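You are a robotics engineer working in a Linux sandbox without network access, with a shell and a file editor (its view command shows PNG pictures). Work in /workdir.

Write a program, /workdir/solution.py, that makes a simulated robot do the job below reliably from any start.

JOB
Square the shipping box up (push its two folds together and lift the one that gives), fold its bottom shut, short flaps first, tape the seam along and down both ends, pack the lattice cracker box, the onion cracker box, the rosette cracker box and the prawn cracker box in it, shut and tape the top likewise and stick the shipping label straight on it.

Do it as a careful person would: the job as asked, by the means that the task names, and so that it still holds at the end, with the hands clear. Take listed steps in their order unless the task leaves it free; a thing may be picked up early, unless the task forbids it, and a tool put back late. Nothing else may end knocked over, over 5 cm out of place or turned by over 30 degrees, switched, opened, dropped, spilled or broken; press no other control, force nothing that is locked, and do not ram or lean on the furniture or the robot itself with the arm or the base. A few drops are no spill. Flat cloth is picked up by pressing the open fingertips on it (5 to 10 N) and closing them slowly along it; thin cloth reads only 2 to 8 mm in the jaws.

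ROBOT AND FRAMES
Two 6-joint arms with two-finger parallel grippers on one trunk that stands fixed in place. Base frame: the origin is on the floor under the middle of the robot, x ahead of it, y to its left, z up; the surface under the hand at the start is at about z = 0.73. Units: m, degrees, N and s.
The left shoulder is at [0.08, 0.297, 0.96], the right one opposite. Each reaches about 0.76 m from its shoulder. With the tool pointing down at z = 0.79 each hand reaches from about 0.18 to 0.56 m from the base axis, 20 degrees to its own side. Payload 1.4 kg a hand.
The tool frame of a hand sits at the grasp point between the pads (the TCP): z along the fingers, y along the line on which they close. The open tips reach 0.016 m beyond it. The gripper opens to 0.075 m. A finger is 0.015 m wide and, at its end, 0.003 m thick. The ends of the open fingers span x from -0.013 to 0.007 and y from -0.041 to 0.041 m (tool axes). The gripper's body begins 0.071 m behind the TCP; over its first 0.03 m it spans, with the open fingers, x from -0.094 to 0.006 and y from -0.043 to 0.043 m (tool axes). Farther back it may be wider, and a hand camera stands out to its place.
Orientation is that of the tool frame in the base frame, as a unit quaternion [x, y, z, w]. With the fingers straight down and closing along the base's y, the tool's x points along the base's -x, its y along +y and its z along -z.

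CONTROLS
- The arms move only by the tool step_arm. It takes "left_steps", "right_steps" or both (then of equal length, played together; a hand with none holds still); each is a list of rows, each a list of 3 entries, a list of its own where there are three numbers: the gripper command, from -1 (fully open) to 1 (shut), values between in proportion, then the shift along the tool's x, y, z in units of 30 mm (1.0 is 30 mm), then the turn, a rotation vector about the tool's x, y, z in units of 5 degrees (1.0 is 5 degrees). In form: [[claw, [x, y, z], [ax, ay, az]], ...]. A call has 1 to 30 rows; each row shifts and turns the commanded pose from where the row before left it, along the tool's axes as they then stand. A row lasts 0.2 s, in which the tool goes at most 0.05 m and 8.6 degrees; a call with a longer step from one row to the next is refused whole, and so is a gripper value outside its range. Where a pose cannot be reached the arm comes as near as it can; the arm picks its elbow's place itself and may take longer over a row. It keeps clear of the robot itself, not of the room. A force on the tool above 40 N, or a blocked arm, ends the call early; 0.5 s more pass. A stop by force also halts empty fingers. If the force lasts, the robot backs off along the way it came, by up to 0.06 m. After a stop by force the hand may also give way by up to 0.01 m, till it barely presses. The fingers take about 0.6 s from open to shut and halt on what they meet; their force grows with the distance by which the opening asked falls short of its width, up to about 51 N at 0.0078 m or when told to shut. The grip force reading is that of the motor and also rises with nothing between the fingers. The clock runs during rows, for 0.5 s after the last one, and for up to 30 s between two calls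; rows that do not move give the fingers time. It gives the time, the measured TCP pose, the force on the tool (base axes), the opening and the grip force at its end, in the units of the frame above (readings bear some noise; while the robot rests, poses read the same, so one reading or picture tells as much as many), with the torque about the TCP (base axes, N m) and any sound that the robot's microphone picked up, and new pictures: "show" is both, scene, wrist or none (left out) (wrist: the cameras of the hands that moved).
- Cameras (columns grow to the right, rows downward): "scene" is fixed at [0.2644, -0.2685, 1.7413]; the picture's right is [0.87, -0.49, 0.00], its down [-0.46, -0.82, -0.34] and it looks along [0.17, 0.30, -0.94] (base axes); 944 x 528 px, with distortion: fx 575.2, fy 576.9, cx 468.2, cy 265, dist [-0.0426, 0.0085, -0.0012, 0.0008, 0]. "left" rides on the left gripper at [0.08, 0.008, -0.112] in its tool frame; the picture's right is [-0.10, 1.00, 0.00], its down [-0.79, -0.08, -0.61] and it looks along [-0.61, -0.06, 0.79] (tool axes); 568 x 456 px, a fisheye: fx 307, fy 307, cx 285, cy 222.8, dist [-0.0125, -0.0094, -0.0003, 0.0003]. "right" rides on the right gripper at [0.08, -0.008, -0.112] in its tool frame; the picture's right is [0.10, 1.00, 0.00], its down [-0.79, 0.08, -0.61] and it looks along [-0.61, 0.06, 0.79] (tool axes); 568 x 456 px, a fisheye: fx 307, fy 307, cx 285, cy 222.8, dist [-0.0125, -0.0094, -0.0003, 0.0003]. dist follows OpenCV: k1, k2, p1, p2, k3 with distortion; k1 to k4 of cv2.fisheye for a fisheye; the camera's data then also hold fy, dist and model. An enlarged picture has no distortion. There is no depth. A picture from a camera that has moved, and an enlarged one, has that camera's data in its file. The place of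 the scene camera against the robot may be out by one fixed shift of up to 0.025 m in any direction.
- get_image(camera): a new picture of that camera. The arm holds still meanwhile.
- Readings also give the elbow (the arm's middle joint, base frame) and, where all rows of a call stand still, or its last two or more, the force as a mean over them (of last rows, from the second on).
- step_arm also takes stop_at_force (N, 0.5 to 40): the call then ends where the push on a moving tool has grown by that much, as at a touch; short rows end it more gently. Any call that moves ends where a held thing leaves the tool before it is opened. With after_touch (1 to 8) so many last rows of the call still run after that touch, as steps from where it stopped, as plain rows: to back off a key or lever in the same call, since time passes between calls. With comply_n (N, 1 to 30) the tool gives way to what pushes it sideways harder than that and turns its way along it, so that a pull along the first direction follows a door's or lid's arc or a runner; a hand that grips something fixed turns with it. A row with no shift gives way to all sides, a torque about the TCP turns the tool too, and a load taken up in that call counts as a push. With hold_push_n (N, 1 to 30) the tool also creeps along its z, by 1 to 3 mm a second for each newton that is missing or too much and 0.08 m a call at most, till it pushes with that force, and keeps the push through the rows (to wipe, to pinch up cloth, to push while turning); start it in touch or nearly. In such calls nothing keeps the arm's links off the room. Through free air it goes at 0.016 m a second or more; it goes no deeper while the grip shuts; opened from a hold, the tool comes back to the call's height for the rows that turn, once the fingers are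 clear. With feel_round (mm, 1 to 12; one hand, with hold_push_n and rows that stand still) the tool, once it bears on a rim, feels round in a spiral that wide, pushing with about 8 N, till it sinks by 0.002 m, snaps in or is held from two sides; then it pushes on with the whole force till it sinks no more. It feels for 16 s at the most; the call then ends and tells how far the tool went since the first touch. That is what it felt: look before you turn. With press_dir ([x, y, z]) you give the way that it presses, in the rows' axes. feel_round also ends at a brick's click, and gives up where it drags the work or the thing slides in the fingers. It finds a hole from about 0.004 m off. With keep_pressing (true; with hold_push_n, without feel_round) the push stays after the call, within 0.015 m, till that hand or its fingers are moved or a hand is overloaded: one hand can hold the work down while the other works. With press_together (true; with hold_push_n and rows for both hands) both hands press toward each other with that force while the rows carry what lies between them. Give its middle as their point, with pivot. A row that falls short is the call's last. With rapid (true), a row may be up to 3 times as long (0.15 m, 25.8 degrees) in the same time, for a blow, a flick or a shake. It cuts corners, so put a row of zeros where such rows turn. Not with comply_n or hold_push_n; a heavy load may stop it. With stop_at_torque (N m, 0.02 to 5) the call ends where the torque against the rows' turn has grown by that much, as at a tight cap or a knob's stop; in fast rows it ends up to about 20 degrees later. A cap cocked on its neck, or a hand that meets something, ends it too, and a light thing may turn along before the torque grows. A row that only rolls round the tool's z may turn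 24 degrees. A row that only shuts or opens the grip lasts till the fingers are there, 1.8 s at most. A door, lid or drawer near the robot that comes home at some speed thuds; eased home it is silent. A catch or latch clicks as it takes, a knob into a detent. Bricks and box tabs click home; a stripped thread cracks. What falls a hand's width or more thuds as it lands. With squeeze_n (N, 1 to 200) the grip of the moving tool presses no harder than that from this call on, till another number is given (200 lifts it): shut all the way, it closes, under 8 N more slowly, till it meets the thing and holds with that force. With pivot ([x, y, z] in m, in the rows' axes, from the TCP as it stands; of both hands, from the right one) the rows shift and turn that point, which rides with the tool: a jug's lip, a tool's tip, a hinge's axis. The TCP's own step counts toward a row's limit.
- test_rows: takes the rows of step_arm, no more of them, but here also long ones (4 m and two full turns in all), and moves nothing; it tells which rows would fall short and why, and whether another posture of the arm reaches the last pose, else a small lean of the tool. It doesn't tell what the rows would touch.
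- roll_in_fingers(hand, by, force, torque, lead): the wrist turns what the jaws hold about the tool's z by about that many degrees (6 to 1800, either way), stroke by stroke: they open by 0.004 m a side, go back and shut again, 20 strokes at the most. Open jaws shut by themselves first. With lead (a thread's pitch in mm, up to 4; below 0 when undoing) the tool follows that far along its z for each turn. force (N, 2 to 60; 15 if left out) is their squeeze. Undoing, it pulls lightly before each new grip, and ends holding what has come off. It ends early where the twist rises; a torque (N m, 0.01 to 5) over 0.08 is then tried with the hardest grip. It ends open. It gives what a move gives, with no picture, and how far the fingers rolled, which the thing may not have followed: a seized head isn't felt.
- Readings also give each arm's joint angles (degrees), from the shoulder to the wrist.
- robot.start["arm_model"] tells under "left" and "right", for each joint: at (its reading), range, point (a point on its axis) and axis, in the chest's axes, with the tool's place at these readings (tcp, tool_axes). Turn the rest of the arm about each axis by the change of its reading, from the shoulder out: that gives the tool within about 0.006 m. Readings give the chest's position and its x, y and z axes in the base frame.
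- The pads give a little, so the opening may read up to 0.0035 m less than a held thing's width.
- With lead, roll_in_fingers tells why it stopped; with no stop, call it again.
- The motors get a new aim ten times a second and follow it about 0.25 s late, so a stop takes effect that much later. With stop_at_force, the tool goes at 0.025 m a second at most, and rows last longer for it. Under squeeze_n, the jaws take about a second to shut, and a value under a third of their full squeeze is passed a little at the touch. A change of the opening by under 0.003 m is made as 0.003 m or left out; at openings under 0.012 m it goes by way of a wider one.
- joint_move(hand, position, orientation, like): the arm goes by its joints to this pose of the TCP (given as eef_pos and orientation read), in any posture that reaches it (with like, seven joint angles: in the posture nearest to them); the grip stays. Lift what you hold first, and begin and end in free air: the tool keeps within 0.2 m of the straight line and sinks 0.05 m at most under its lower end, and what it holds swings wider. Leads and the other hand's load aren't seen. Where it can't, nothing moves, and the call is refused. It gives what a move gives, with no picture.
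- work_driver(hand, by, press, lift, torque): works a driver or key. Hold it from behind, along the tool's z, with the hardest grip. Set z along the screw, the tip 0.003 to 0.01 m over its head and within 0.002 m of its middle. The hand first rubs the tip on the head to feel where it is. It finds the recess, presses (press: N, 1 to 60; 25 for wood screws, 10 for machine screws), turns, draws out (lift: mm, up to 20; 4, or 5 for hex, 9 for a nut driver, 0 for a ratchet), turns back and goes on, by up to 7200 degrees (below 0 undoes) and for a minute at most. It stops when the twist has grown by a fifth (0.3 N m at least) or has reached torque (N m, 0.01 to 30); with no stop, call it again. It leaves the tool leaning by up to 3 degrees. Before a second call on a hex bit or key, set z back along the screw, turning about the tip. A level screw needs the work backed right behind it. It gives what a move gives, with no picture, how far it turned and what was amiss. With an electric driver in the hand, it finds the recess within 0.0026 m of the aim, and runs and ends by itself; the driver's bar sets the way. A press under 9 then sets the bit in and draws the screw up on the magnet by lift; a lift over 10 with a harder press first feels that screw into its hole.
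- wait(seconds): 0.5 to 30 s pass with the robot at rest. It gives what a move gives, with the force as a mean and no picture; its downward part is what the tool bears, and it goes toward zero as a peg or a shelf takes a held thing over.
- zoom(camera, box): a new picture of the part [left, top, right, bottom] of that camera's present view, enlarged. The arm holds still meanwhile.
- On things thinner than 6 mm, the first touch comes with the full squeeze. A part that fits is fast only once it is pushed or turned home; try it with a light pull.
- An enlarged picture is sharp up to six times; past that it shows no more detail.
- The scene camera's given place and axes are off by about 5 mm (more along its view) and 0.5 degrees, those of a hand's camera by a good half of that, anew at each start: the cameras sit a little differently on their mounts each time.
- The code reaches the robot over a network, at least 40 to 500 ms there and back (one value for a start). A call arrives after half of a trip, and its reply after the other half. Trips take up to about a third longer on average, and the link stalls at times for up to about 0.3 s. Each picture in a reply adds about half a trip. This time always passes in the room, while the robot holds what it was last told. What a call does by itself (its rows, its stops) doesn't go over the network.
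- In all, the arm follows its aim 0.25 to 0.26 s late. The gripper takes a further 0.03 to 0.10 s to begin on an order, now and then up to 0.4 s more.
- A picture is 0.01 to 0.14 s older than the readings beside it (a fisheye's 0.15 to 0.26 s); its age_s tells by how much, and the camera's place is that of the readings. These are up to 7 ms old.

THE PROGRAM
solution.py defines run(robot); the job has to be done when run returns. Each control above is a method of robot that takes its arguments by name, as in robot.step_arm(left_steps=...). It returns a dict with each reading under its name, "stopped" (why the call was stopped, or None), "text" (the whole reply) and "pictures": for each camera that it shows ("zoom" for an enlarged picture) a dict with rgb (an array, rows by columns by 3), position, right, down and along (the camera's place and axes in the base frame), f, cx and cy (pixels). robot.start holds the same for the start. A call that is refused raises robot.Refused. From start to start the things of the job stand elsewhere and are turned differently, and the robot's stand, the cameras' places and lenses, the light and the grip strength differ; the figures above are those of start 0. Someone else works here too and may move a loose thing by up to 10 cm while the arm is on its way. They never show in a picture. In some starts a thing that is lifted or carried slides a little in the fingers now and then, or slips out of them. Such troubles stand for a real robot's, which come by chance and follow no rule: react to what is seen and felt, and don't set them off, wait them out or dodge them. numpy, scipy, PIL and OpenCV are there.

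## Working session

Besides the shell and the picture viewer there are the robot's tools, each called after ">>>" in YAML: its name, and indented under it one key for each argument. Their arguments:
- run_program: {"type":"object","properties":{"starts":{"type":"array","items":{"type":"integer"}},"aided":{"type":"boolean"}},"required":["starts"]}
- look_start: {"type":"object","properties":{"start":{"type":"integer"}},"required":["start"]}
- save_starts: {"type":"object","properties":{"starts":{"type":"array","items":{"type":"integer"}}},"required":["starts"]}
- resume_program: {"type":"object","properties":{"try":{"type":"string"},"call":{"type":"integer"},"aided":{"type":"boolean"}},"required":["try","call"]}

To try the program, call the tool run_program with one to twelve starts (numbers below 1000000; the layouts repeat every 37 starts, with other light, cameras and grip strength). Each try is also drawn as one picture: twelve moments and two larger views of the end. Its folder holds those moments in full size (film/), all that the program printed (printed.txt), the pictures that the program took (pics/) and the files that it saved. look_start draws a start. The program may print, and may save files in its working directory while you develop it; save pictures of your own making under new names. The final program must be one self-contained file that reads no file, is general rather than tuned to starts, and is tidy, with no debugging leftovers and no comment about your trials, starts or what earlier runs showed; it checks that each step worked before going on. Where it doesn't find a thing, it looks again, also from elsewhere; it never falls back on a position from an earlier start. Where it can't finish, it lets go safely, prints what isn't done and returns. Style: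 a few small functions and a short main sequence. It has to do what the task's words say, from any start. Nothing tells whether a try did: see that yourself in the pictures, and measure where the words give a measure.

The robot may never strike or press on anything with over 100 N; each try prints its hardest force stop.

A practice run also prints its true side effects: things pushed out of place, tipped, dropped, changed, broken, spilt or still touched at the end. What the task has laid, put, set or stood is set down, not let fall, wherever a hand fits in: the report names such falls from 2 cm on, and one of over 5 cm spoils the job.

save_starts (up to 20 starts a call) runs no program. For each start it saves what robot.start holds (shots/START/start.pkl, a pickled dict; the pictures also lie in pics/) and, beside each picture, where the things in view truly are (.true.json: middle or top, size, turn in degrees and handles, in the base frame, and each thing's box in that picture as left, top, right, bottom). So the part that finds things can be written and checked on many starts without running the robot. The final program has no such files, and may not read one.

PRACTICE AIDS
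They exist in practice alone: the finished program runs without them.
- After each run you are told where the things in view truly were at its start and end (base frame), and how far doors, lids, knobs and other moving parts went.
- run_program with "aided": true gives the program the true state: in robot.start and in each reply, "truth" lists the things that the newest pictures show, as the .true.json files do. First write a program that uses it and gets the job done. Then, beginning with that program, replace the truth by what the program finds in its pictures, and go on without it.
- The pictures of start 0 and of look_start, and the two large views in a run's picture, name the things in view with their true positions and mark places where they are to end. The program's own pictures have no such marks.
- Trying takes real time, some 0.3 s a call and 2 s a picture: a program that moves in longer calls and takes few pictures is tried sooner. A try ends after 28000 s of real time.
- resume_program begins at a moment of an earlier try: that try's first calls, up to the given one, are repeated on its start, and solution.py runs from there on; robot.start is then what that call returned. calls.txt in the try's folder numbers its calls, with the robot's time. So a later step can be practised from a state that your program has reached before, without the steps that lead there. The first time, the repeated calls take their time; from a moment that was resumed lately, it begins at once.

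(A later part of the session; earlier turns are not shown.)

```bash
cd /workdir; cat dev/steps.py dev/gun.py dev/col.py
```

```text
Z=np.array([0,0,1.])
def fl(r,n):
    t=tr(r,'shipping box '+n+' flap'); return np.array(t['pivot']),unit(t['axis'])
def rep3(b,tag,hs=('left','right')):
    o=f'{tag} t={b.r["time"]}'
    for h in hs:
        T=b.T(h); o+=f' {h[0]}{T[:3,3].round(3)} F{np.round(b.r[h+"_contact_force"]).astype(int)}'
    s=boxstate(b.r).replace('None','-').replace('(l,r,f,b)','')
    import re; print(o,re.sub(r'(?<=\d)\.\d(?=[,\] ])','',s[s.find('yaw'):]),s[4:s.find('yaw')])
def wall(b):
    for n in('left wall','right wall'):
        t=tr(b.r,'shipping box '+n)
        if t: return t['now']
    t=tr(b.r,'shipping box back wall'); return 180-t['now']
def open_box(b):
    F=flatframe(b.robot.start); yaw=tr(b.robot.start,'shipping box inside')['yaw']
    P=lambda *p: F[:3,:3]@p+F[:3,3]; V=lambda *p: F[:3,:3]@p; u=V(1,0,0)
    RL=lean(yaw,18,yaw+90); RR=lean(yaw+180,14,yaw+90)
    L=tip(P(-0.212,0,0),RL); R=tip(P(0.22,0,0),RR)
    jgo(b,left=up(L,0.06),right=up(R,0.06),gl=1,gr=1)
    b.go(left=up(L,-0.014),right=up(R,-0.014),v=0.015)
    L[:3,3]=b.T('left')[:3,3]; z0=b.T('right')[2,3]; R[2,3]=z0
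    pin=lambda f: push('left',L,V(0.9*f,0,-6))
    b.go(left=[pin(0),pin(3)],right=[up(R,0.008),sh(R,V(-0.075,0,0.006))],v=0.012)
    R[:2,3]=b.T('right')[:2,3]; bias=b.T('right')[2,3]-z0-0.006
    print("z0",L[2,3],z0)
    for hover in(0.007,0.005,0.009,0.003,0.006,0.008):
        for k in range(4):
            C=up(R,hover-bias); b.go(left=[pin(0),pin(3)],right=[sh(C,0.016*u),push('right',C,-4*u)],v=0.012)
            e=b.T('right')[2,3]-z0-hover; bias+=e
            if abs(e)<0.001: break
        R[:2,3]=b.T('right')[:2,3]
        S=[(10,0),(12,0.025),(26,0.03),(24,0.07)]
        b.go(left=[pin(f) for f,z in S],right=[push('right',up(R,z+hover),-f*u) for f,z in S],v=0.008)
        d=(R[:3,3]-b.T('right')[:3,3])@u; print('hover',hover,k,'e %.4f'%e,'in %.3f'%d,'wall',wall(b),b.r['right_contact_force'])
        if d>0.025: break
        b.go(left=[pin(12),pin(3)],right=[push('right',up(R,hover),-12*u),up(R,hover)],v=0.015)
    def arc(a):
        t=np.radians(a); return sh(R,V(0.162*(np.cos(t)-1),0,0.162*np.sin(t)))
    b.go(left=[pin(4)]*2,right=[push('right',arc(a),-4*u) for a in(55,75)],v=0.015); rep3(b,'open')
    b.go(right=[arc(a) for a in(60,45,28)],v=0.02)
    b.go(right=sh(b.cmd['right'],V(0.03,0,0.05)),left=sh(L,V(-0.02,0,0.1)),v=0.015)
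    jgo(b,left=pose([0.3,0.25,0.97],down(0,20)),right=pose([0.25,-0.4,0.97],down(0,20)))
    look(b); rep3(b,'rest'); assert wall(b)>12
def margin(h,Ts): return min(ik(h,T)[1] for T in Ts)
def flapframe(p,ex,ez): return pose(p,frame(ez,ex))

def look(b,cam='scene'):
    r=b.robot.get_image(camera=cam); b.r=dict(b.r); b.r['truth']=r.get('truth',[]); return r['pictures'][cam]

def flaps(b,k='bottom'):
    o=''
    for n in('left','right','front','back'):
        t=tr(b.r,f'shipping box {n} {k} flap')
        if t: o+=f" {n[0]}:{t['pivot']}"
    return o
def wrist(T): return T[:3,3]-T[:3,:3]@[0.044,0,0.1665]
def stand_up(b,at=(0.47,-0.04)):
    h='left'; p,u=fl(b.r,'back bottom'); u=unit([u[0],u[1],0]); v=np.cross(Z,u); psi=40; c=np.radians(30)
    HE=pose([0.04,0,-0.062],rot([0,1,0],-psi)); ez=v*np.cos(c)-Z*np.sin(c)
    T=flapframe(p-0.08*v+0.08*ez,-u,ez)@HE; A=sh(T,-0.045*v+0.008*Z); E=flapframe([*at,0.95],[-1,0,0],[0,0,-1])@HE
    jgo(b,left=up(A,0.08),gl=-0.7); b.go(left=[A,T],v=0.015); rep3(b,'at',[h])
    b.go(left=up(T,0.005),gl=1,hold=5,squeeze_n=6); rep3(b,'pinch',[h]); print(b.r['left_grip_width'])
    U=sh(T,0.12*Z+0.02*v-0.03*u); b.go(left=U,v=0.012); rep3(b,'lift',[h]); print(b.r['left_grip_width'])
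    b.go(left=U,hold=3,squeeze_n=200,show='both'); print(b.r['left_grip_width'])
    M=lerp(U,E,0.45); M[2,3]=E[2,3]+0.01
    b.go(left=M,v=0.015,w=4,show='scene'); rep3(b,'up',[h])
    b.go(left=E,v=0.015,w=5,hold=3,show='scene'); rep3(b,'turned',[h]); print(flaps(b))
    b.go(left=up(E,-0.04),v=0.01,show='both'); rep3(b,'down',[h]); print(flaps(b))
ROLLER=np.array([0.229,-0.036,0.0])
def gunframe(r):
    t=tr(r,'red tape gun'); R=rot([0,0,1],t['yaw'])
    return pose(np.r_[t['centre'][:2],0.759]+R@[-0.0934,-0.017,0],R)
def gunat(P,d,beta):
    """gun pose with roller centre at P, travelling along d, handle leading by beta"""
    d=unit(d); Z=np.array([0,0,1.]); c,s=np.cos(np.radians(beta)),np.sin(np.radians(beta))
    g=-Z*c-d*s; n=-d*c+Z*s; R=np.array([g,n,np.cross(g,n)]).T
    return pose(np.array(P)-R@ROLLER,R)
def hd(a): return np.array([np.cos(np.radians(a)),np.sin(np.radians(a)),0])
COM=np.array([0.11,0.005,0.0])
def pushes(h,T,loads):
    q=ik(h,T)[0]; W=np.zeros(6)
    for F,at in loads: W+=np.r_[F,np.cross(np.array(at)-T[:3,3],F)]
    return fk(h,q+np.degrees(jac(h,q).T@W/KP))
def guncmd(G,H,F=(0,0,0)):
    return pushes('right',G@H,[([0,0,5.0],G[:3,:3]@COM+G[:3,3]),(np.array(F,float),G[:3,:3]@ROLLER+G[:3,3])])
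def others(r):
    known=('shipping box','cracker','label','leaflet','card')
    return [{k:v for k,v in t.items() if k not in('size','box')} for t in r.get('truth',[]) if not any(k in t['name'] for k in known)]
def grep(b,H,tag):
    G=b.T('right')@np.linalg.inv(H); t=tr(b.r,'red tape gun')
    print(tag,'t',b.r['time'],'roller',(G[:3,:3]@ROLLER+G[:3,3]).round(3),'g',G[:3,0].round(2),'up',G[:3,2].round(2),'F',b.r['right_contact_force'],'w',b.r['right_grip_width'],t and (t['centre'],t['yaw'],t['tilt']),[o for o in others(b.r) if o['name']!='red tape gun'], b.r.get('sound',''))
H1=pose([0.025,0,-0.004],down(0,40)); H2=pose([0.04,0,-0.004],down(180,-6))
def gunpose(x,y,yaw): return pose([x,y,0.759],rot([0,0,1],yaw))
def grab(b,G,H):
    T=G@H; A=sh(T,-0.07*T[:3,2]); jgo(b,right=up(A,0.04),gr=-1); b.go(right=[A,up(T,0.003)],v=0.02); servo(b,right=T,n=2,tol=0.003)
    b.go(gr=1,hold=3); print('grab',b.r['right_grip_width'],err(b,dict(right=T)))
def setdown(b,G,H):
    b.go(right=[guncmd(up(G,0.03),H),guncmd(up(G,-0.005),H),up(G@H,-0.003)],v=0.012); b.go(gr=-1,hold=3); T=b.T('right'); b.go(right=sh(T,-0.07*T[:3,2]+0.02*Z))
def regrip(b,G,G2):
    grab(b,G,H1); b.go(right=guncmd(up(G,0.05),H1),v=0.012); jgo(b,right=guncmd(up(G2,0.05),H1),w=4); setdown(b,G2,H1); look(b)
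    grab(b,G2,H2); b.go(right=guncmd(up(G2,0.15),H2),v=0.012,show='scene')
def roller(b,H=H2):
    G=b.T('right')@np.linalg.inv(H); return G[:3,:3]@ROLLER+G[:3,3]
def hand_spheres(w=0.0):
    S=[]
    for s in(-1,1):
        y=s*(w/2+0.002)
        S+=[(0.003,y,0.012,.004),(-0.009,y,0.012,.004),(0.002,y,-0.025,.005),(-0.045,y,-0.025,.005),(0,y,-0.055,.007),(-0.07,y,-0.052,.006)]
        S+=[(x,s*0.028,-0.086,.016) for x in(-0.079,-0.044,-0.009)]
    S+=[(-0.044,0,-0.122,.036),(-0.044,0,-0.1665,.04),(0.03,0,-0.122,.012),(0.085,0,-0.118,.022)]
    return np.array(S)
def spheres(h,T,w=0.0):
    q=ik(h,T)[0]; _,(a,e,j4,j5)=fk(h,q,True); S=hand_spheres(w)
    P=[np.c_[S[:,:3]@T[:3,:3].T+T[:3,3],S[:,3]]]
    az=rot([0,0,1],-SIDE[h]*q[0]); out=-(az@rot([0,1,0],q[1]+q[2]+q[3]))[:,0]
    P.append([[*(j5+0.07*out),.034],[*(j4+0.04*out),.034]]+[[*(a+(e-a)*k),.045] for k in(.3,.65,1)]+[[*(e+(j4-e)*k),.04] for k in(.25,.5,.75,1)])
    return np.vstack(P)
def armgap(A,B): return (np.linalg.norm(A[:,None,:3]-B[None,:,:3],axis=2)-A[:,None,3]-B[None,:,3]).min()
def boxgap(S,F,half):
    d=np.abs((S[:,:3]-F[:3,3])@F[:3,:3])-half
    return (np.linalg.norm(np.maximum(d,0),axis=1)+np.minimum(d.max(1),0)-S[:,3]).min()
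def bframe(c,head,z): return pose([c[0],c[1],z],rot([0,0,1],head))
def at(F,*p): return F[:3,:3]@p+F[:3,3]
def flap_tip(B,e,half,ph,r,along,R,o):
    """B: x along the seam; e: inward direction (box axes)"""
    e=np.array(e,float); t=np.radians(ph)
    p=-half*e+r*(np.cos(t)*Z+np.sin(t)*e)+0.002*(np.sin(t)*Z-np.cos(t)*e)+along
    return tip(at(B,*p),B[:3,:3]@R,o)
def short_pose(B,h,ph,r=0.055,fw=None):
    s=SIDE[h]; e=np.array([s,0,0.]); ln=np.interp(ph,[0,70,135],[45,40,14])
    fw=(0 if h=='left' else 20) if fw is None else fw
    z=-Z+np.tan(np.radians(ln))*e+np.tan(np.radians(fw))*np.array([0,1,0])
    return flap_tip(B,e,0.11,ph,r,np.array([0,0.02*fw/20,0]),frame(z,-e),(np.interp(ph,[30,90],[-0.013,0.007]),0,0.016))
def truebox(b,k='bottom',z=None):
    look(b); P={}
    for n in('left','right','front','back'):
        t=tr(b.r,f'shipping box {n} {k} flap')
        if t: P[n]=(np.array(t['pivot']),unit(t['axis']))
    n='back' if 'back' in P else 'front'; a=P[n][1]*[1,1,0]; a=unit(a*np.sign(a@[1,-1,0]))
    c=(P['front'][0]+P['back'][0])/2 if 'front' in P and 'back' in P else (P['left'][0]+P['right'][0])/2
    return bframe(c,np.degrees(np.arctan2(a[1],a[0])),P[n][0][2]-0.004)
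def head(F): return np.degrees(np.arctan2(F[1,0],F[0,0]))
def short_pose(B,h,ph,r=0.055,fw=0,off=0.0,ln=None):
    s=SIDE[h]; e=np.array([s,0,0.]); ln=np.interp(ph,[0,90,140],[45,45,28]) if ln is None else ln
    R=rot([1,0,0],fw)@frame(-Z+np.tan(np.radians(ln))*e,-e)
    return flap_tip(B,e,0.11,ph,r,np.array([0,off,0]),R,(np.interp(ph,[30,90],[-0.013,0.007]),0,0.016))
def anchor_pose(B,h,side=-1,psi=40,along=0.06):
    s=SIDE[h]; e=np.array([s,0,0.]); R=frame(-Z+np.tan(np.radians(psi))*e,-e)
    return pose(at(B,-s*along,side*0.082,0.064),B[:3,:3]@R)
def hinge(b,n,k='bottom'):
    t=tr(b.r,f'shipping box {n} {k} flap'); a=unit(np.array(t['axis'])*[1,1,0]); return np.array(t['pivot']),a*np.sign(a@[1,-1,0])
def nearframe(b):
    look(b); p,a=hinge(b,'front'); return bframe(p+0.082*np.cross(Z,a),np.degrees(np.arctan2(a[1],a[0])),0.908)
def squeeze_short(b,B,F=4.5,show=(),w=0.06,top=140):
    def S(ph,f,r=None):
        o={}
        for h in('left','right'):
            e=SIDE[h]*B[:3,0]; t=np.radians(ph)
            T=short_pose(B,h,ph,np.interp(ph,[0,60,140],[0.066,0.062,0.055]))
            o[h]=push(h,T,f*(np.cos(t)*e-np.sin(t)*Z))
        return o
    def out(P,d,z): return {h:sh(T,-d*SIDE[h]*B[:3,0]+z*Z) for h,T in P.items()}
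    g=gap2grip(w); jgo(b,**out(S(0,0),0.05,0.05),gl=g,gr=g); b.go(**out(S(0,0),0.03,0))
    for ph,f in((0,0),(5,F),(20,F),(35,F),(50,F),(70,F),(90,F),(115,F),(top,F)):
        b.go(**S(ph,f),v=0.01,**({'show':'scene'} if ph in show else {})); rep3(b,ph)
    P=[S(110,0),S(80,0),S(50,0),out(S(30,0),0.04,0.03)]
    b.go(**{h:[p[h] for p in P] for h in P[0]},v=0.015,show='scene'); rep3(b,'back')
def square(b,B,over=137):
    A=anchor_pose(B,'left')
    def wp(th,z):
        t=np.radians(th); return tip(at(B,0.112+0.125*np.cos(t),-0.08+0.125*np.sin(t),z-0.025),B[:3,:3]@rot([0,0,1],-8)@frame([-np.tan(np.radians(60)),0,-1],[1,0,0]),(-0.013,0,0.016))
    W=sh(wp(50,0.025),0.05*B[:3,0]); jgo(b,left=up(A,0.025),right=sh(W,0.06*Z),gr=1)
    b.go(right=[W]+[wp(th,0.025) for th in(60,90,110,125,over)],v=0.015,show='scene'); rep3(b,'over')
    b.go(right=[wp(th,0.025) for th in(115,95,70)],v=0.015); rep3(b,'back')
    b.go(right=[wp(th,0.025) for th in(80,93)],v=0.01); rep3(b,'sq')
    b.go(left=up(A,-0.005),right=wp(93,0),v=0.01); rep3(b,'down')
    b.go(gl=-0.5,hold=2); b.go(left=sh(A,0.07*Z-0.06*B[:3,0]),right=sh(b.cmd['right'],0.05*B[:3,0]))
def midframe(b,k='bottom',z=0.908):
    look(b); l,r=hinge(b,'left',k)[0],hinge(b,'right',k)[0]; d=r-l
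    return bframe((l+r)/2,np.degrees(np.arctan2(d[1],d[0])),z)
def lag(b,h,cap=12.):
    """joint offset between command and arm, limited to that of a push of cap newtons"""
    q=joints(b.r,h); d=ik(h,b.cmd[h])[0]-ik(h,b.T(h))[0]
    e=np.linalg.norm(b.cmd[h][:3,3]-b.T(h)[:3,3]); return d*min(1,cap/300/max(e,1e-6))
def off(h,T,d): return fk(h,ik(h,T)[0]+d)
def track(b,cap=12.,**kw):
    a={h:off(h,kw.pop(h),lag(b,h,cap)) for h in('left','right') if h in kw}
    return b.go(**a,**kw)
def err(b,P): return ' '.join(f'{h[0]}{((b.T(h)[:3,3]-T[:3,3])*1000).round().astype(int)}' for h,T in P.items())
def square(b,B,over=137):
    A=anchor_pose(B,'left'); U=up(A,0.025)
    def wp(th,z):
        t=np.radians(th); return tip(at(B,0.112+0.125*np.cos(t),-0.08+0.125*np.sin(t),z-0.025),B[:3,:3]@rot([0,0,1],-8)@frame([-np.tan(np.radians(60)),0,-1],[1,0,0]),(-0.013,0,0.016))
    W=sh(wp(50,0.025),0.05*B[:3,0]); jgo(b,left=U,right=sh(W,0.02*Z),gr=1)
    b.go(right=[W]+[wp(th,0.025) for th in(60,90,110)],v=0.015)
    for th in(125,over): track(b,left=U,right=wp(th,0.025),v=0.015); rep3(b,th)
    b.go(left=[U]*3,right=[wp(th,0.025) for th in(115,95,70)],v=0.015); rep3(b,'back')
    b.go(right=wp(85,0.025),v=0.01); track(b,left=U,right=wp(91,0.025)); rep3(b,'sq')
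    b.go(left=up(b.cmd['left'],-0.03),right=up(b.cmd['right'],-0.025),v=0.01); rep3(b,'down')
    b.go(right=sh(b.cmd['right'],0.05*B[:3,0])); b.go(gl=-0.7,hold=2); b.go(left=sh(b.T('left'),0.07*Z-0.06*B[:3,0]))
def squeeze_short(b,B,show=(),w=0.06,top=140):
    S=lambda ph: {h:short_pose(B,h,ph,np.interp(ph,[0,60,140],[0.064,0.062,0.055]),fw=np.interp(ph,[0,90],[10,0])) for h in('left','right')}
    def out(P,d,z): return {h:sh(T,-d*SIDE[h]*B[:3,0]+z*Z) for h,T in P.items()}
    g=gap2grip(w); jgo(b,**out(S(0),0.04,0.01),gl=g,gr=g); b.go(**out(S(0),0.015,0))
    for ph in(0,12,24,36,50,65,80,100,120,top):
        track(b,**S(ph),v=0.01,**({'show':'scene'} if ph in show else {})); rep3(b,f'{ph} {err(b,S(ph))}')
    P=[S(110),S(80),S(50),out(S(30),0.04,0.02)]
    b.go(**{h:[p[h] for p in P] for h in P[0]},v=0.015,show='scene'); rep3(b,'back')
def two_pose(B,h,ph,side=-1):
    return short_pose(B,h,ph,np.interp(ph,[0,60,140],[0.060,0.064,0.055]),off=side*np.interp(ph,[45,80],[0.022,0]),fw=np.interp(ph,[45,90],[12,4]),ln=np.interp(ph,[0,60,100,140],[28,38,38,28]))
def fold_short(b,B,h,A,show=(),top=140):
    o='left' if h=='right' else 'right'; e=SIDE[h]*B[:3,0]
    S=lambda ph: two_pose(B,h,ph)
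    jgo(b,**{h:sh(S(0),-0.09*e),'g'+h[0]:gap2grip(0.062)}); b.go(**{h:sh(S(0),-0.02*e)},v=0.015)
    for ph in(0,10,20,32,45,60,75,90,115,top):
        P={h:S(ph),o:A}; track(b,**P,v=0.01,**({'show':'scene'} if ph in show else {})); rep3(b,f'{ph} {err(b,P)}')
    b.go(**{h:[S(110),S(80),S(50),sh(S(30),-0.05*e+0.01*Z)],o:[A]*4},v=0.015,show='scene'); rep3(b,'back')
def far_pose(B,ph,r=0.06,along=-0.07,yaw=15,pit=50):
    return flap_tip(B,[0,-1,0],0.082,ph,r,np.array([along,0,0.004]),down(yaw,pit),(0.005,0,0.016))
def near_pose(B,ph,along=-0.02):
    ln=np.interp(ph,[0,60],[22,42])
    return flap_tip(B,[0,1,0],0.082,ph,np.interp(ph,[0,50],[0.055,0.06]),np.array([along,0,0.004]),down(90,ln),(np.interp(ph,[30,90],[-0.013,0.007]),0,0.016))
def hold_pose(B,z=0.0,along=-0.07,pit=45):
    return tip(at(B,along,0,0.008+z),B[:3,:3]@down(0,pit),(0.007,0,0.016))
def rep4(b,tag,hs=('left','right')):
    s=boxstate(b.r).replace('None','-'); import re
    print(f'{tag} t={b.r["time"]:.0f}',' '.join(f'{h[0]}F{np.round(b.r[h+"_contact_force"]).astype(int)}' for h in hs),re.sub(r'(?<=\d)\.\d(?=[,\] ])','',s[s.find('yaw'):s.find(' top')]).replace('(l,r,f,b)',''),s[4:s.find('yaw')])
def fold_short(b,B,h,A,show=(),top=152):
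    o='left' if h=='right' else 'right'; e=SIDE[h]*B[:3,0]
    S=lambda ph: two_pose(B,h,ph)
    jgo(b,**{h:sh(S(0),-0.09*e),'g'+h[0]:gap2grip(0.062)}); b.go(**{h:sh(S(0),-0.02*e)},v=0.015)
    for ph in(0,15,30,45,60,75,95,120,top):
        P={h:S(ph),o:A}; track(b,cap=12 if ph<70 else 4,**P,v=0.01,**({'show':'scene'} if ph in show else {}))
        if ph in(45,75,top): rep4(b,f'{ph} {err(b,P)}')
    b.go(**{h:[S(110),S(80),S(50),sh(S(30),-0.05*e+0.01*Z)],o:[A]*4},v=0.015,show='scene'); rep4(b,'back')
def swap(b):
    B=nearframe(b); a=B[:3,0]
    A=anchor_pose(B,'right',along=0.07); b.go(right=[sh(A,0.05*Z+0.04*a),A],gr=-0.6,v=0.02); track(b,right=A); b.go(gr=1,hold=2); print(b.r['right_grip_width'])
    b.go(gl=-0.6,hold=2); b.go(left=sh(b.cmd['left'],0.055*Z-0.05*a)); b.go(left=sh(two_pose(B,'left',0),-0.07*a+0.04*Z)); rep4(b,'swap')
def fold_long(b,B):
    a,c=B[:3,0],B[:3,1]
    L=lambda ph: far_pose(B,ph,r=np.interp(ph,[60,115],[0.06,0.055]),along=-0.04,yaw=np.interp(ph,[-20,45],[18,8]),pit=np.interp(ph,[60,115],[58,45])); R=lambda ph: near_pose(B,ph,-0.005)
    b.go(gr=-0.6,hold=2)
    b.go(left=[sh(L(-15),-0.08*a+0.03*Z),L(-15)],right=[sh(b.cmd['right'],0.055*Z+0.04*a),sh(R(0),-0.04*c+0.05*Z)],gl=1,v=0.02)
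    b.go(right=sh(R(0),-0.02*c),gr=-0.9)
    for f,n in((0,0),(12,12),(25,25),(40,40),(60,40),(80,40),(100,40),(120,40),(80,40),(45,40),(40,60),(40,80),(40,100),(40,120),(40,80),(30,40),(-5,0)):
        P=dict(left=L(f),right=R(n)); track(b,cap=8 if max(f,n)<70 else 4,**P,v=0.01,**({'show':'scene'} if (f,n) in((40,40),(120,40),(40,120),(-5,0)) else {})); rep4(b,f'{f},{n} {err(b,P)}')
def servo(b,cap=12.,tol=0.005,n=3,show=None,**P):
    kw={k:P.pop(k) for k in list(P) if k not in('left','right')}
    for k in range(n):
        track(b,cap=cap,**P,**{'v':0.012,**kw})
        if max(np.linalg.norm(b.T(h)[:3,3]-T[:3,3]) for h,T in P.items())<tol: break
    if show: look(b,show)
    return k
def two_pose(B,h,ph,side=-1):
    I=lambda x,y: np.interp(ph,x,y)
    return short_pose(B,h,ph,I([0,40,90,150],[0.062,0.067,0.062,0.058]),off=side*I([45,80],[0.022,0]),fw=I([45,90],[12,4]),ln=I([0,60,100,140],[28,38,38,28]))
def fold_short(b,B,h,A,show=(),top=150):
    o='left' if h=='right' else 'right'; e=SIDE[h]*B[:3,0]
    S=lambda ph: two_pose(B,h,ph)
    jgo(b,**{h:sh(S(0),-0.09*e),'g'+h[0]:gap2grip(0.062)}); b.go(**{h:sh(S(0),-0.02*e)},v=0.015)
    for ph in(0,15,30,45,60,80,105,130,top):
        P={h:S(ph),o:A}; k=servo(b,cap=12 if ph<70 else 7,**P,show='scene' if ph in show else None)
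        if ph in(30,45,60,top): rep4(b,f'{ph} {k} {err(b,P)}')
    b.go(**{h:[S(110),S(80),S(50),sh(S(30),-0.05*e+0.01*Z)],o:[A]*4},v=0.015,show='scene'); rep4(b,'back')
def fold_long(b,B):
    a,c=B[:3,0],B[:3,1]
    L=lambda ph: far_pose(B,ph,r=np.interp(ph,[60,115],[0.064,0.058]),along=-0.04,yaw=np.interp(ph,[-20,45],[18,8]),pit=np.interp(ph,[60,115],[58,45])); R=lambda ph: near_pose(B,ph,-0.005)
    b.go(gr=-0.6,hold=2); U=sh(b.cmd['right'],0.05*Z+0.03*a)
    b.go(right=U,v=0.02); jgo(b,left=sh(L(-20),-0.08*a+0.03*Z),right=sh(R(0),-0.05*c+0.05*Z),gl=1)
    b.go(left=L(-20),right=sh(R(0),-0.025*c),gr=-0.9,show='scene'); rep4(b,'ready')
    for f,n in((0,0),(15,15),(30,30),(45,45),(70,40),(95,40),(120,40),(80,40),(40,40),(40,70),(40,95),(40,120),(40,80),(30,40),(-5,0)):
        P=dict(left=L(f),right=R(n)); k=servo(b,cap=10,n=3 if max(f,n)>=45 or f==n else 1,**P,show='scene' if (f,n) in((45,45),(120,40),(40,120),(-5,0)) else None); rep4(b,f'{f},{n} {k} {err(b,P)}')
        if np.linalg.norm(b.T('left')[:3,3]-P['left'][:3,3])>0.03: return
def two_pose(B,h,ph,side=-1):
    I=lambda x,y: np.interp(ph,x,y)
    return short_pose(B,h,ph,I([0,40,90,150],[0.062,0.067,0.062,0.058]),off=I([45,80,140],[side*0.022,0,0.012]),fw=I([45,90,140],[12,6,12]),ln=I([0,60,100,140,165],[28,38,38,24,10]))
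def fold_short(b,B,h,A,show=(),top=165):
    o='left' if h=='right' else 'right'; e=SIDE[h]*B[:3,0]
    S=lambda ph: two_pose(B,h,ph)
    jgo(b,**{h:sh(S(0),-0.09*e),'g'+h[0]:gap2grip(0.062)}); b.go(**{h:sh(S(0),-0.02*e)},v=0.015)
    for ph in(0,15,30,45,60,80,110,140,top):
        P={h:S(ph),o:A}; k=servo(b,cap=12 if ph<70 else 8,n=3 if ph in(15,30,45,top) else 1,**P,show='scene' if ph in show else None)
        if ph in(45,top): rep4(b,f'{ph} {k} {err(b,P)}')
    b.go(**{h:[S(140),S(110),S(80),S(50),sh(S(30),-0.05*e+0.01*Z)],o:[A]*5},v=0.02,show='scene'); rep4(b,'back')
def fold_long(b,B):
    a,c=B[:3,0],B[:3,1]
    L=lambda ph: far_pose(B,ph,r=0.062,along=-0.04,yaw=np.interp(ph,[-20,45],[18,8]),pit=np.interp(ph,[45,95],[58,45])); R=lambda ph: near_pose(B,ph,-0.005)
    b.go(gr=-0.6,hold=2); U=sh(b.cmd['right'],0.05*Z+0.03*a)
    b.go(right=U,v=0.02); jgo(b,left=sh(L(-25),-0.08*a+0.03*Z),right=sh(R(0),-0.05*c+0.05*Z),gl=1)
    b.go(left=L(-25),right=sh(R(0),-0.025*c),gr=-0.9,show='scene'); rep4(b,'ready')
    for f,n in((0,0),(15,15),(30,30),(45,45),(70,40),(95,40),(60,40),(40,70),(40,95),(30,50),(-5,0)):
        P=dict(left=L(f),right=R(n)); k=servo(b,cap=12,n=3 if 95 in(f,n) or f==n else 1,**P,show='scene' if (f,n) in((45,45),(95,40),(40,95),(-5,0)) else None); rep4(b,f'{f},{n} {k} {err(b,P)}')
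        if np.linalg.norm(b.T('left')[:3,3]-P['left'][:3,3])>0.03: return
def fold_short(b,B,h,A,show=(),top=166):
    o='left' if h=='right' else 'right'; e=SIDE[h]*B[:3,0]
    S=lambda ph: two_pose(B,h,ph)
    jgo(b,**{h:sh(S(0),-0.09*e),'g'+h[0]:gap2grip(0.062)}); b.go(**{h:sh(S(0),-0.02*e)},v=0.015)
    for ph in(0,15,30,45,60,80):
        P={h:S(ph),o:A}; k=servo(b,cap=12 if ph<70 else 8,n=3 if ph in(15,30,45) else 1,**P)
    b.go(**{h:[S(110),push(h,S(140),-2*e),push(h,S(top),-4*e)],o:[A,push(o,A,2*e),push(o,A,4*e)]},v=0.012); rep4(b,f'ff {err(b,{h:S(top),o:A})}')
    for k in range(5):
        P={h:sh(S(top),(b.T(o)[:3,3]-A[:3,3])*[1,1,0]),o:A}; e1=(b.T(h)[:3,3]-P[h][:3,3])@e
        if e1<0.002: break
        track(b,cap=14,**P); rep4(b,f'{k} {e1:.3f} {err(b,P)}')
    b.go(**{h:[S(140),S(110),S(80),S(50),sh(S(30),-0.05*e+0.01*Z)],o:[A]*5},v=0.02,show='scene'); rep4(b,'back')
def fold_long(b,B):
    a,c=B[:3,0],B[:3,1]
    L=lambda ph: far_pose(B,ph,r=0.062,along=-0.025,yaw=np.interp(ph,[-20,45],[16,5]),pit=np.interp(ph,[45,95],[60,52])); R=lambda ph: near_pose(B,ph,-0.015)
    b.go(gr=-0.6,hold=2); U=sh(b.cmd['right'],0.05*Z+0.03*a)
    b.go(right=U,v=0.02); jgo(b,left=sh(L(-25),-0.08*a+0.03*Z),right=sh(R(0),-0.05*c+0.05*Z),gl=1)
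    b.go(left=L(-25),right=sh(R(0),-0.025*c),gr=-1,show='scene'); rep4(b,'ready')
    for f,n in((0,0),(15,15),(30,30),(45,45),(70,35),(95,35),(60,35),(35,70),(35,95),(30,50),(-5,0)):
        P=dict(left=L(f),right=R(n)); k=servo(b,cap=12,n=3 if 95 in(f,n) or f==n else 1,**P,show='scene' if (f,n) in((45,45),(95,35),(35,95),(-5,0)) else None); rep4(b,f'{f},{n} {k} {err(b,P)}')
        if np.linalg.norm(b.T('left')[:3,3]-P['left'][:3,3])>0.03: return

def unwedge(b,B,A):
    e=-B[:3,0]; W=up(two_pose(B,'right',0),-0.075)
    b.go(right=[sh(W,-0.03*e),W,push('right',W,5*e)],left=[A,A,push('left',A,-4*e)],v=0.012,hold=2,show='scene'); rep4(b,'pushed')
    b.go(right=[sh(W,-0.03*e),sh(W,-0.05*e+0.08*Z)],left=[A,A],v=0.02,show='scene'); rep4(b,'unwedged')
def panels(B,l=0,r=0,n=0,f=0):
    o=[(B@pose([0,0,-0.047],np.eye(3)),np.array([0.112,0.082,0.05]))]
    for ph,e,half,w,z in((l,[1,0,0],0.11,0.076,0),(r,[-1,0,0],0.11,0.076,0),(n,[0,1,0],0.082,0.107,0.004),(f,[0,-1,0],0.082,0.107,0.004)):
        e=np.array(e,float); t=np.radians(ph); u=np.cos(t)*Z+np.sin(t)*e
        o.append((B@pose(-half*e+z*Z+0.04*u,frame(u,np.cross(Z,e))),np.array([w,0.002,0.04])))
    return o
def bodygap(h,T,w,pan):
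    S=spheres(h,T,w); keep=[i for i in range(len(S)) if i not in(0,1,2,3,9,10,11,12)]
    return round(1000*min(boxgap(S[keep],F,hf) for F,hf in pan))
def long_poses(B,ph):
    I=lambda x,y: np.interp(ph,x,y)
    L=far_pose(B,ph,r=I([0,45],[0.06,0.052]),along=I([35,75],[-0.03,-0.06]),yaw=I([-20,45],[24,8]),pit=I([0,60],[52,50]))
    R=flap_tip(B,[0,1,0],0.082,ph,I([0,45],[0.056,0.052]),np.array([I([35,75],[-0.02,0.03]),0,0.004]),down(90,I([0,60],[22,42])),(I([30,90],[-0.013,0.007]),0,0.016))
    return dict(left=L,right=R)
def fold_long(b,B):
    a,c=B[:3,0],B[:3,1]; S=lambda ph: long_poses(B,ph); L=S(-25)['left']; R=S(0)['right']
    b.go(gr=-0.2,hold=2); U=sh(b.cmd['right'],0.05*Z+0.03*a)
    b.go(right=U,v=0.02,show='scene'); rep4(b,'off'); jgo(b,left=sh(L,-0.06*a+0.05*Z),right=sh(R,-0.05*c+0.05*Z),gl=1)
    b.go(left=L,right=sh(R,-0.025*c),gr=-1,show='scene'); rep4(b,'ready')
    for ph in(0,15,28,40,52,64,78,94):
        P=S(ph); k=servo(b,cap=14,n=3,**P,show='scene' if ph in(40,94) else None); rep4(b,f'{ph} {k} {err(b,P)}')
    P=[S(70),S(45),S(20)]
    b.go(**{h:[p[h] for p in P]+[up(P[-1][h],0.04)] for h in SIDE},v=0.015,show='scene'); rep4(b,'rest')
class Hyb:
    """position target with a push along F; sideways errors are integrated, along F the target follows the surface"""
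    def __init__(s,h,pt=np.zeros(3),load=None): s.h=h; s.d=np.zeros(3); s.pt=np.array(pt,float); s.load=load
    def cmd(s,T,F):
        s.T,s.F=T,np.array(F,float); U=sh(T,s.d); L=[(s.F,at(U,*s.pt))]
        if s.load is not None: L.append((s.load[0]*Z,at(U,*s.load[1])))
        return pushes(s.h,U,L)
    def update(s,b,gain=0.8):
        e=at(s.T,*s.pt)-at(b.T(s.h),*s.pt); s.e=e
        if np.linalg.norm(s.F)>0.5:
            n=unit(s.F); s.d=s.d-(s.d@n)*n+gain*(e-(e@n)*n)-np.clip(e@n,-0.012,0.012)*n
        else: s.d=s.d+gain*e
        return e
```

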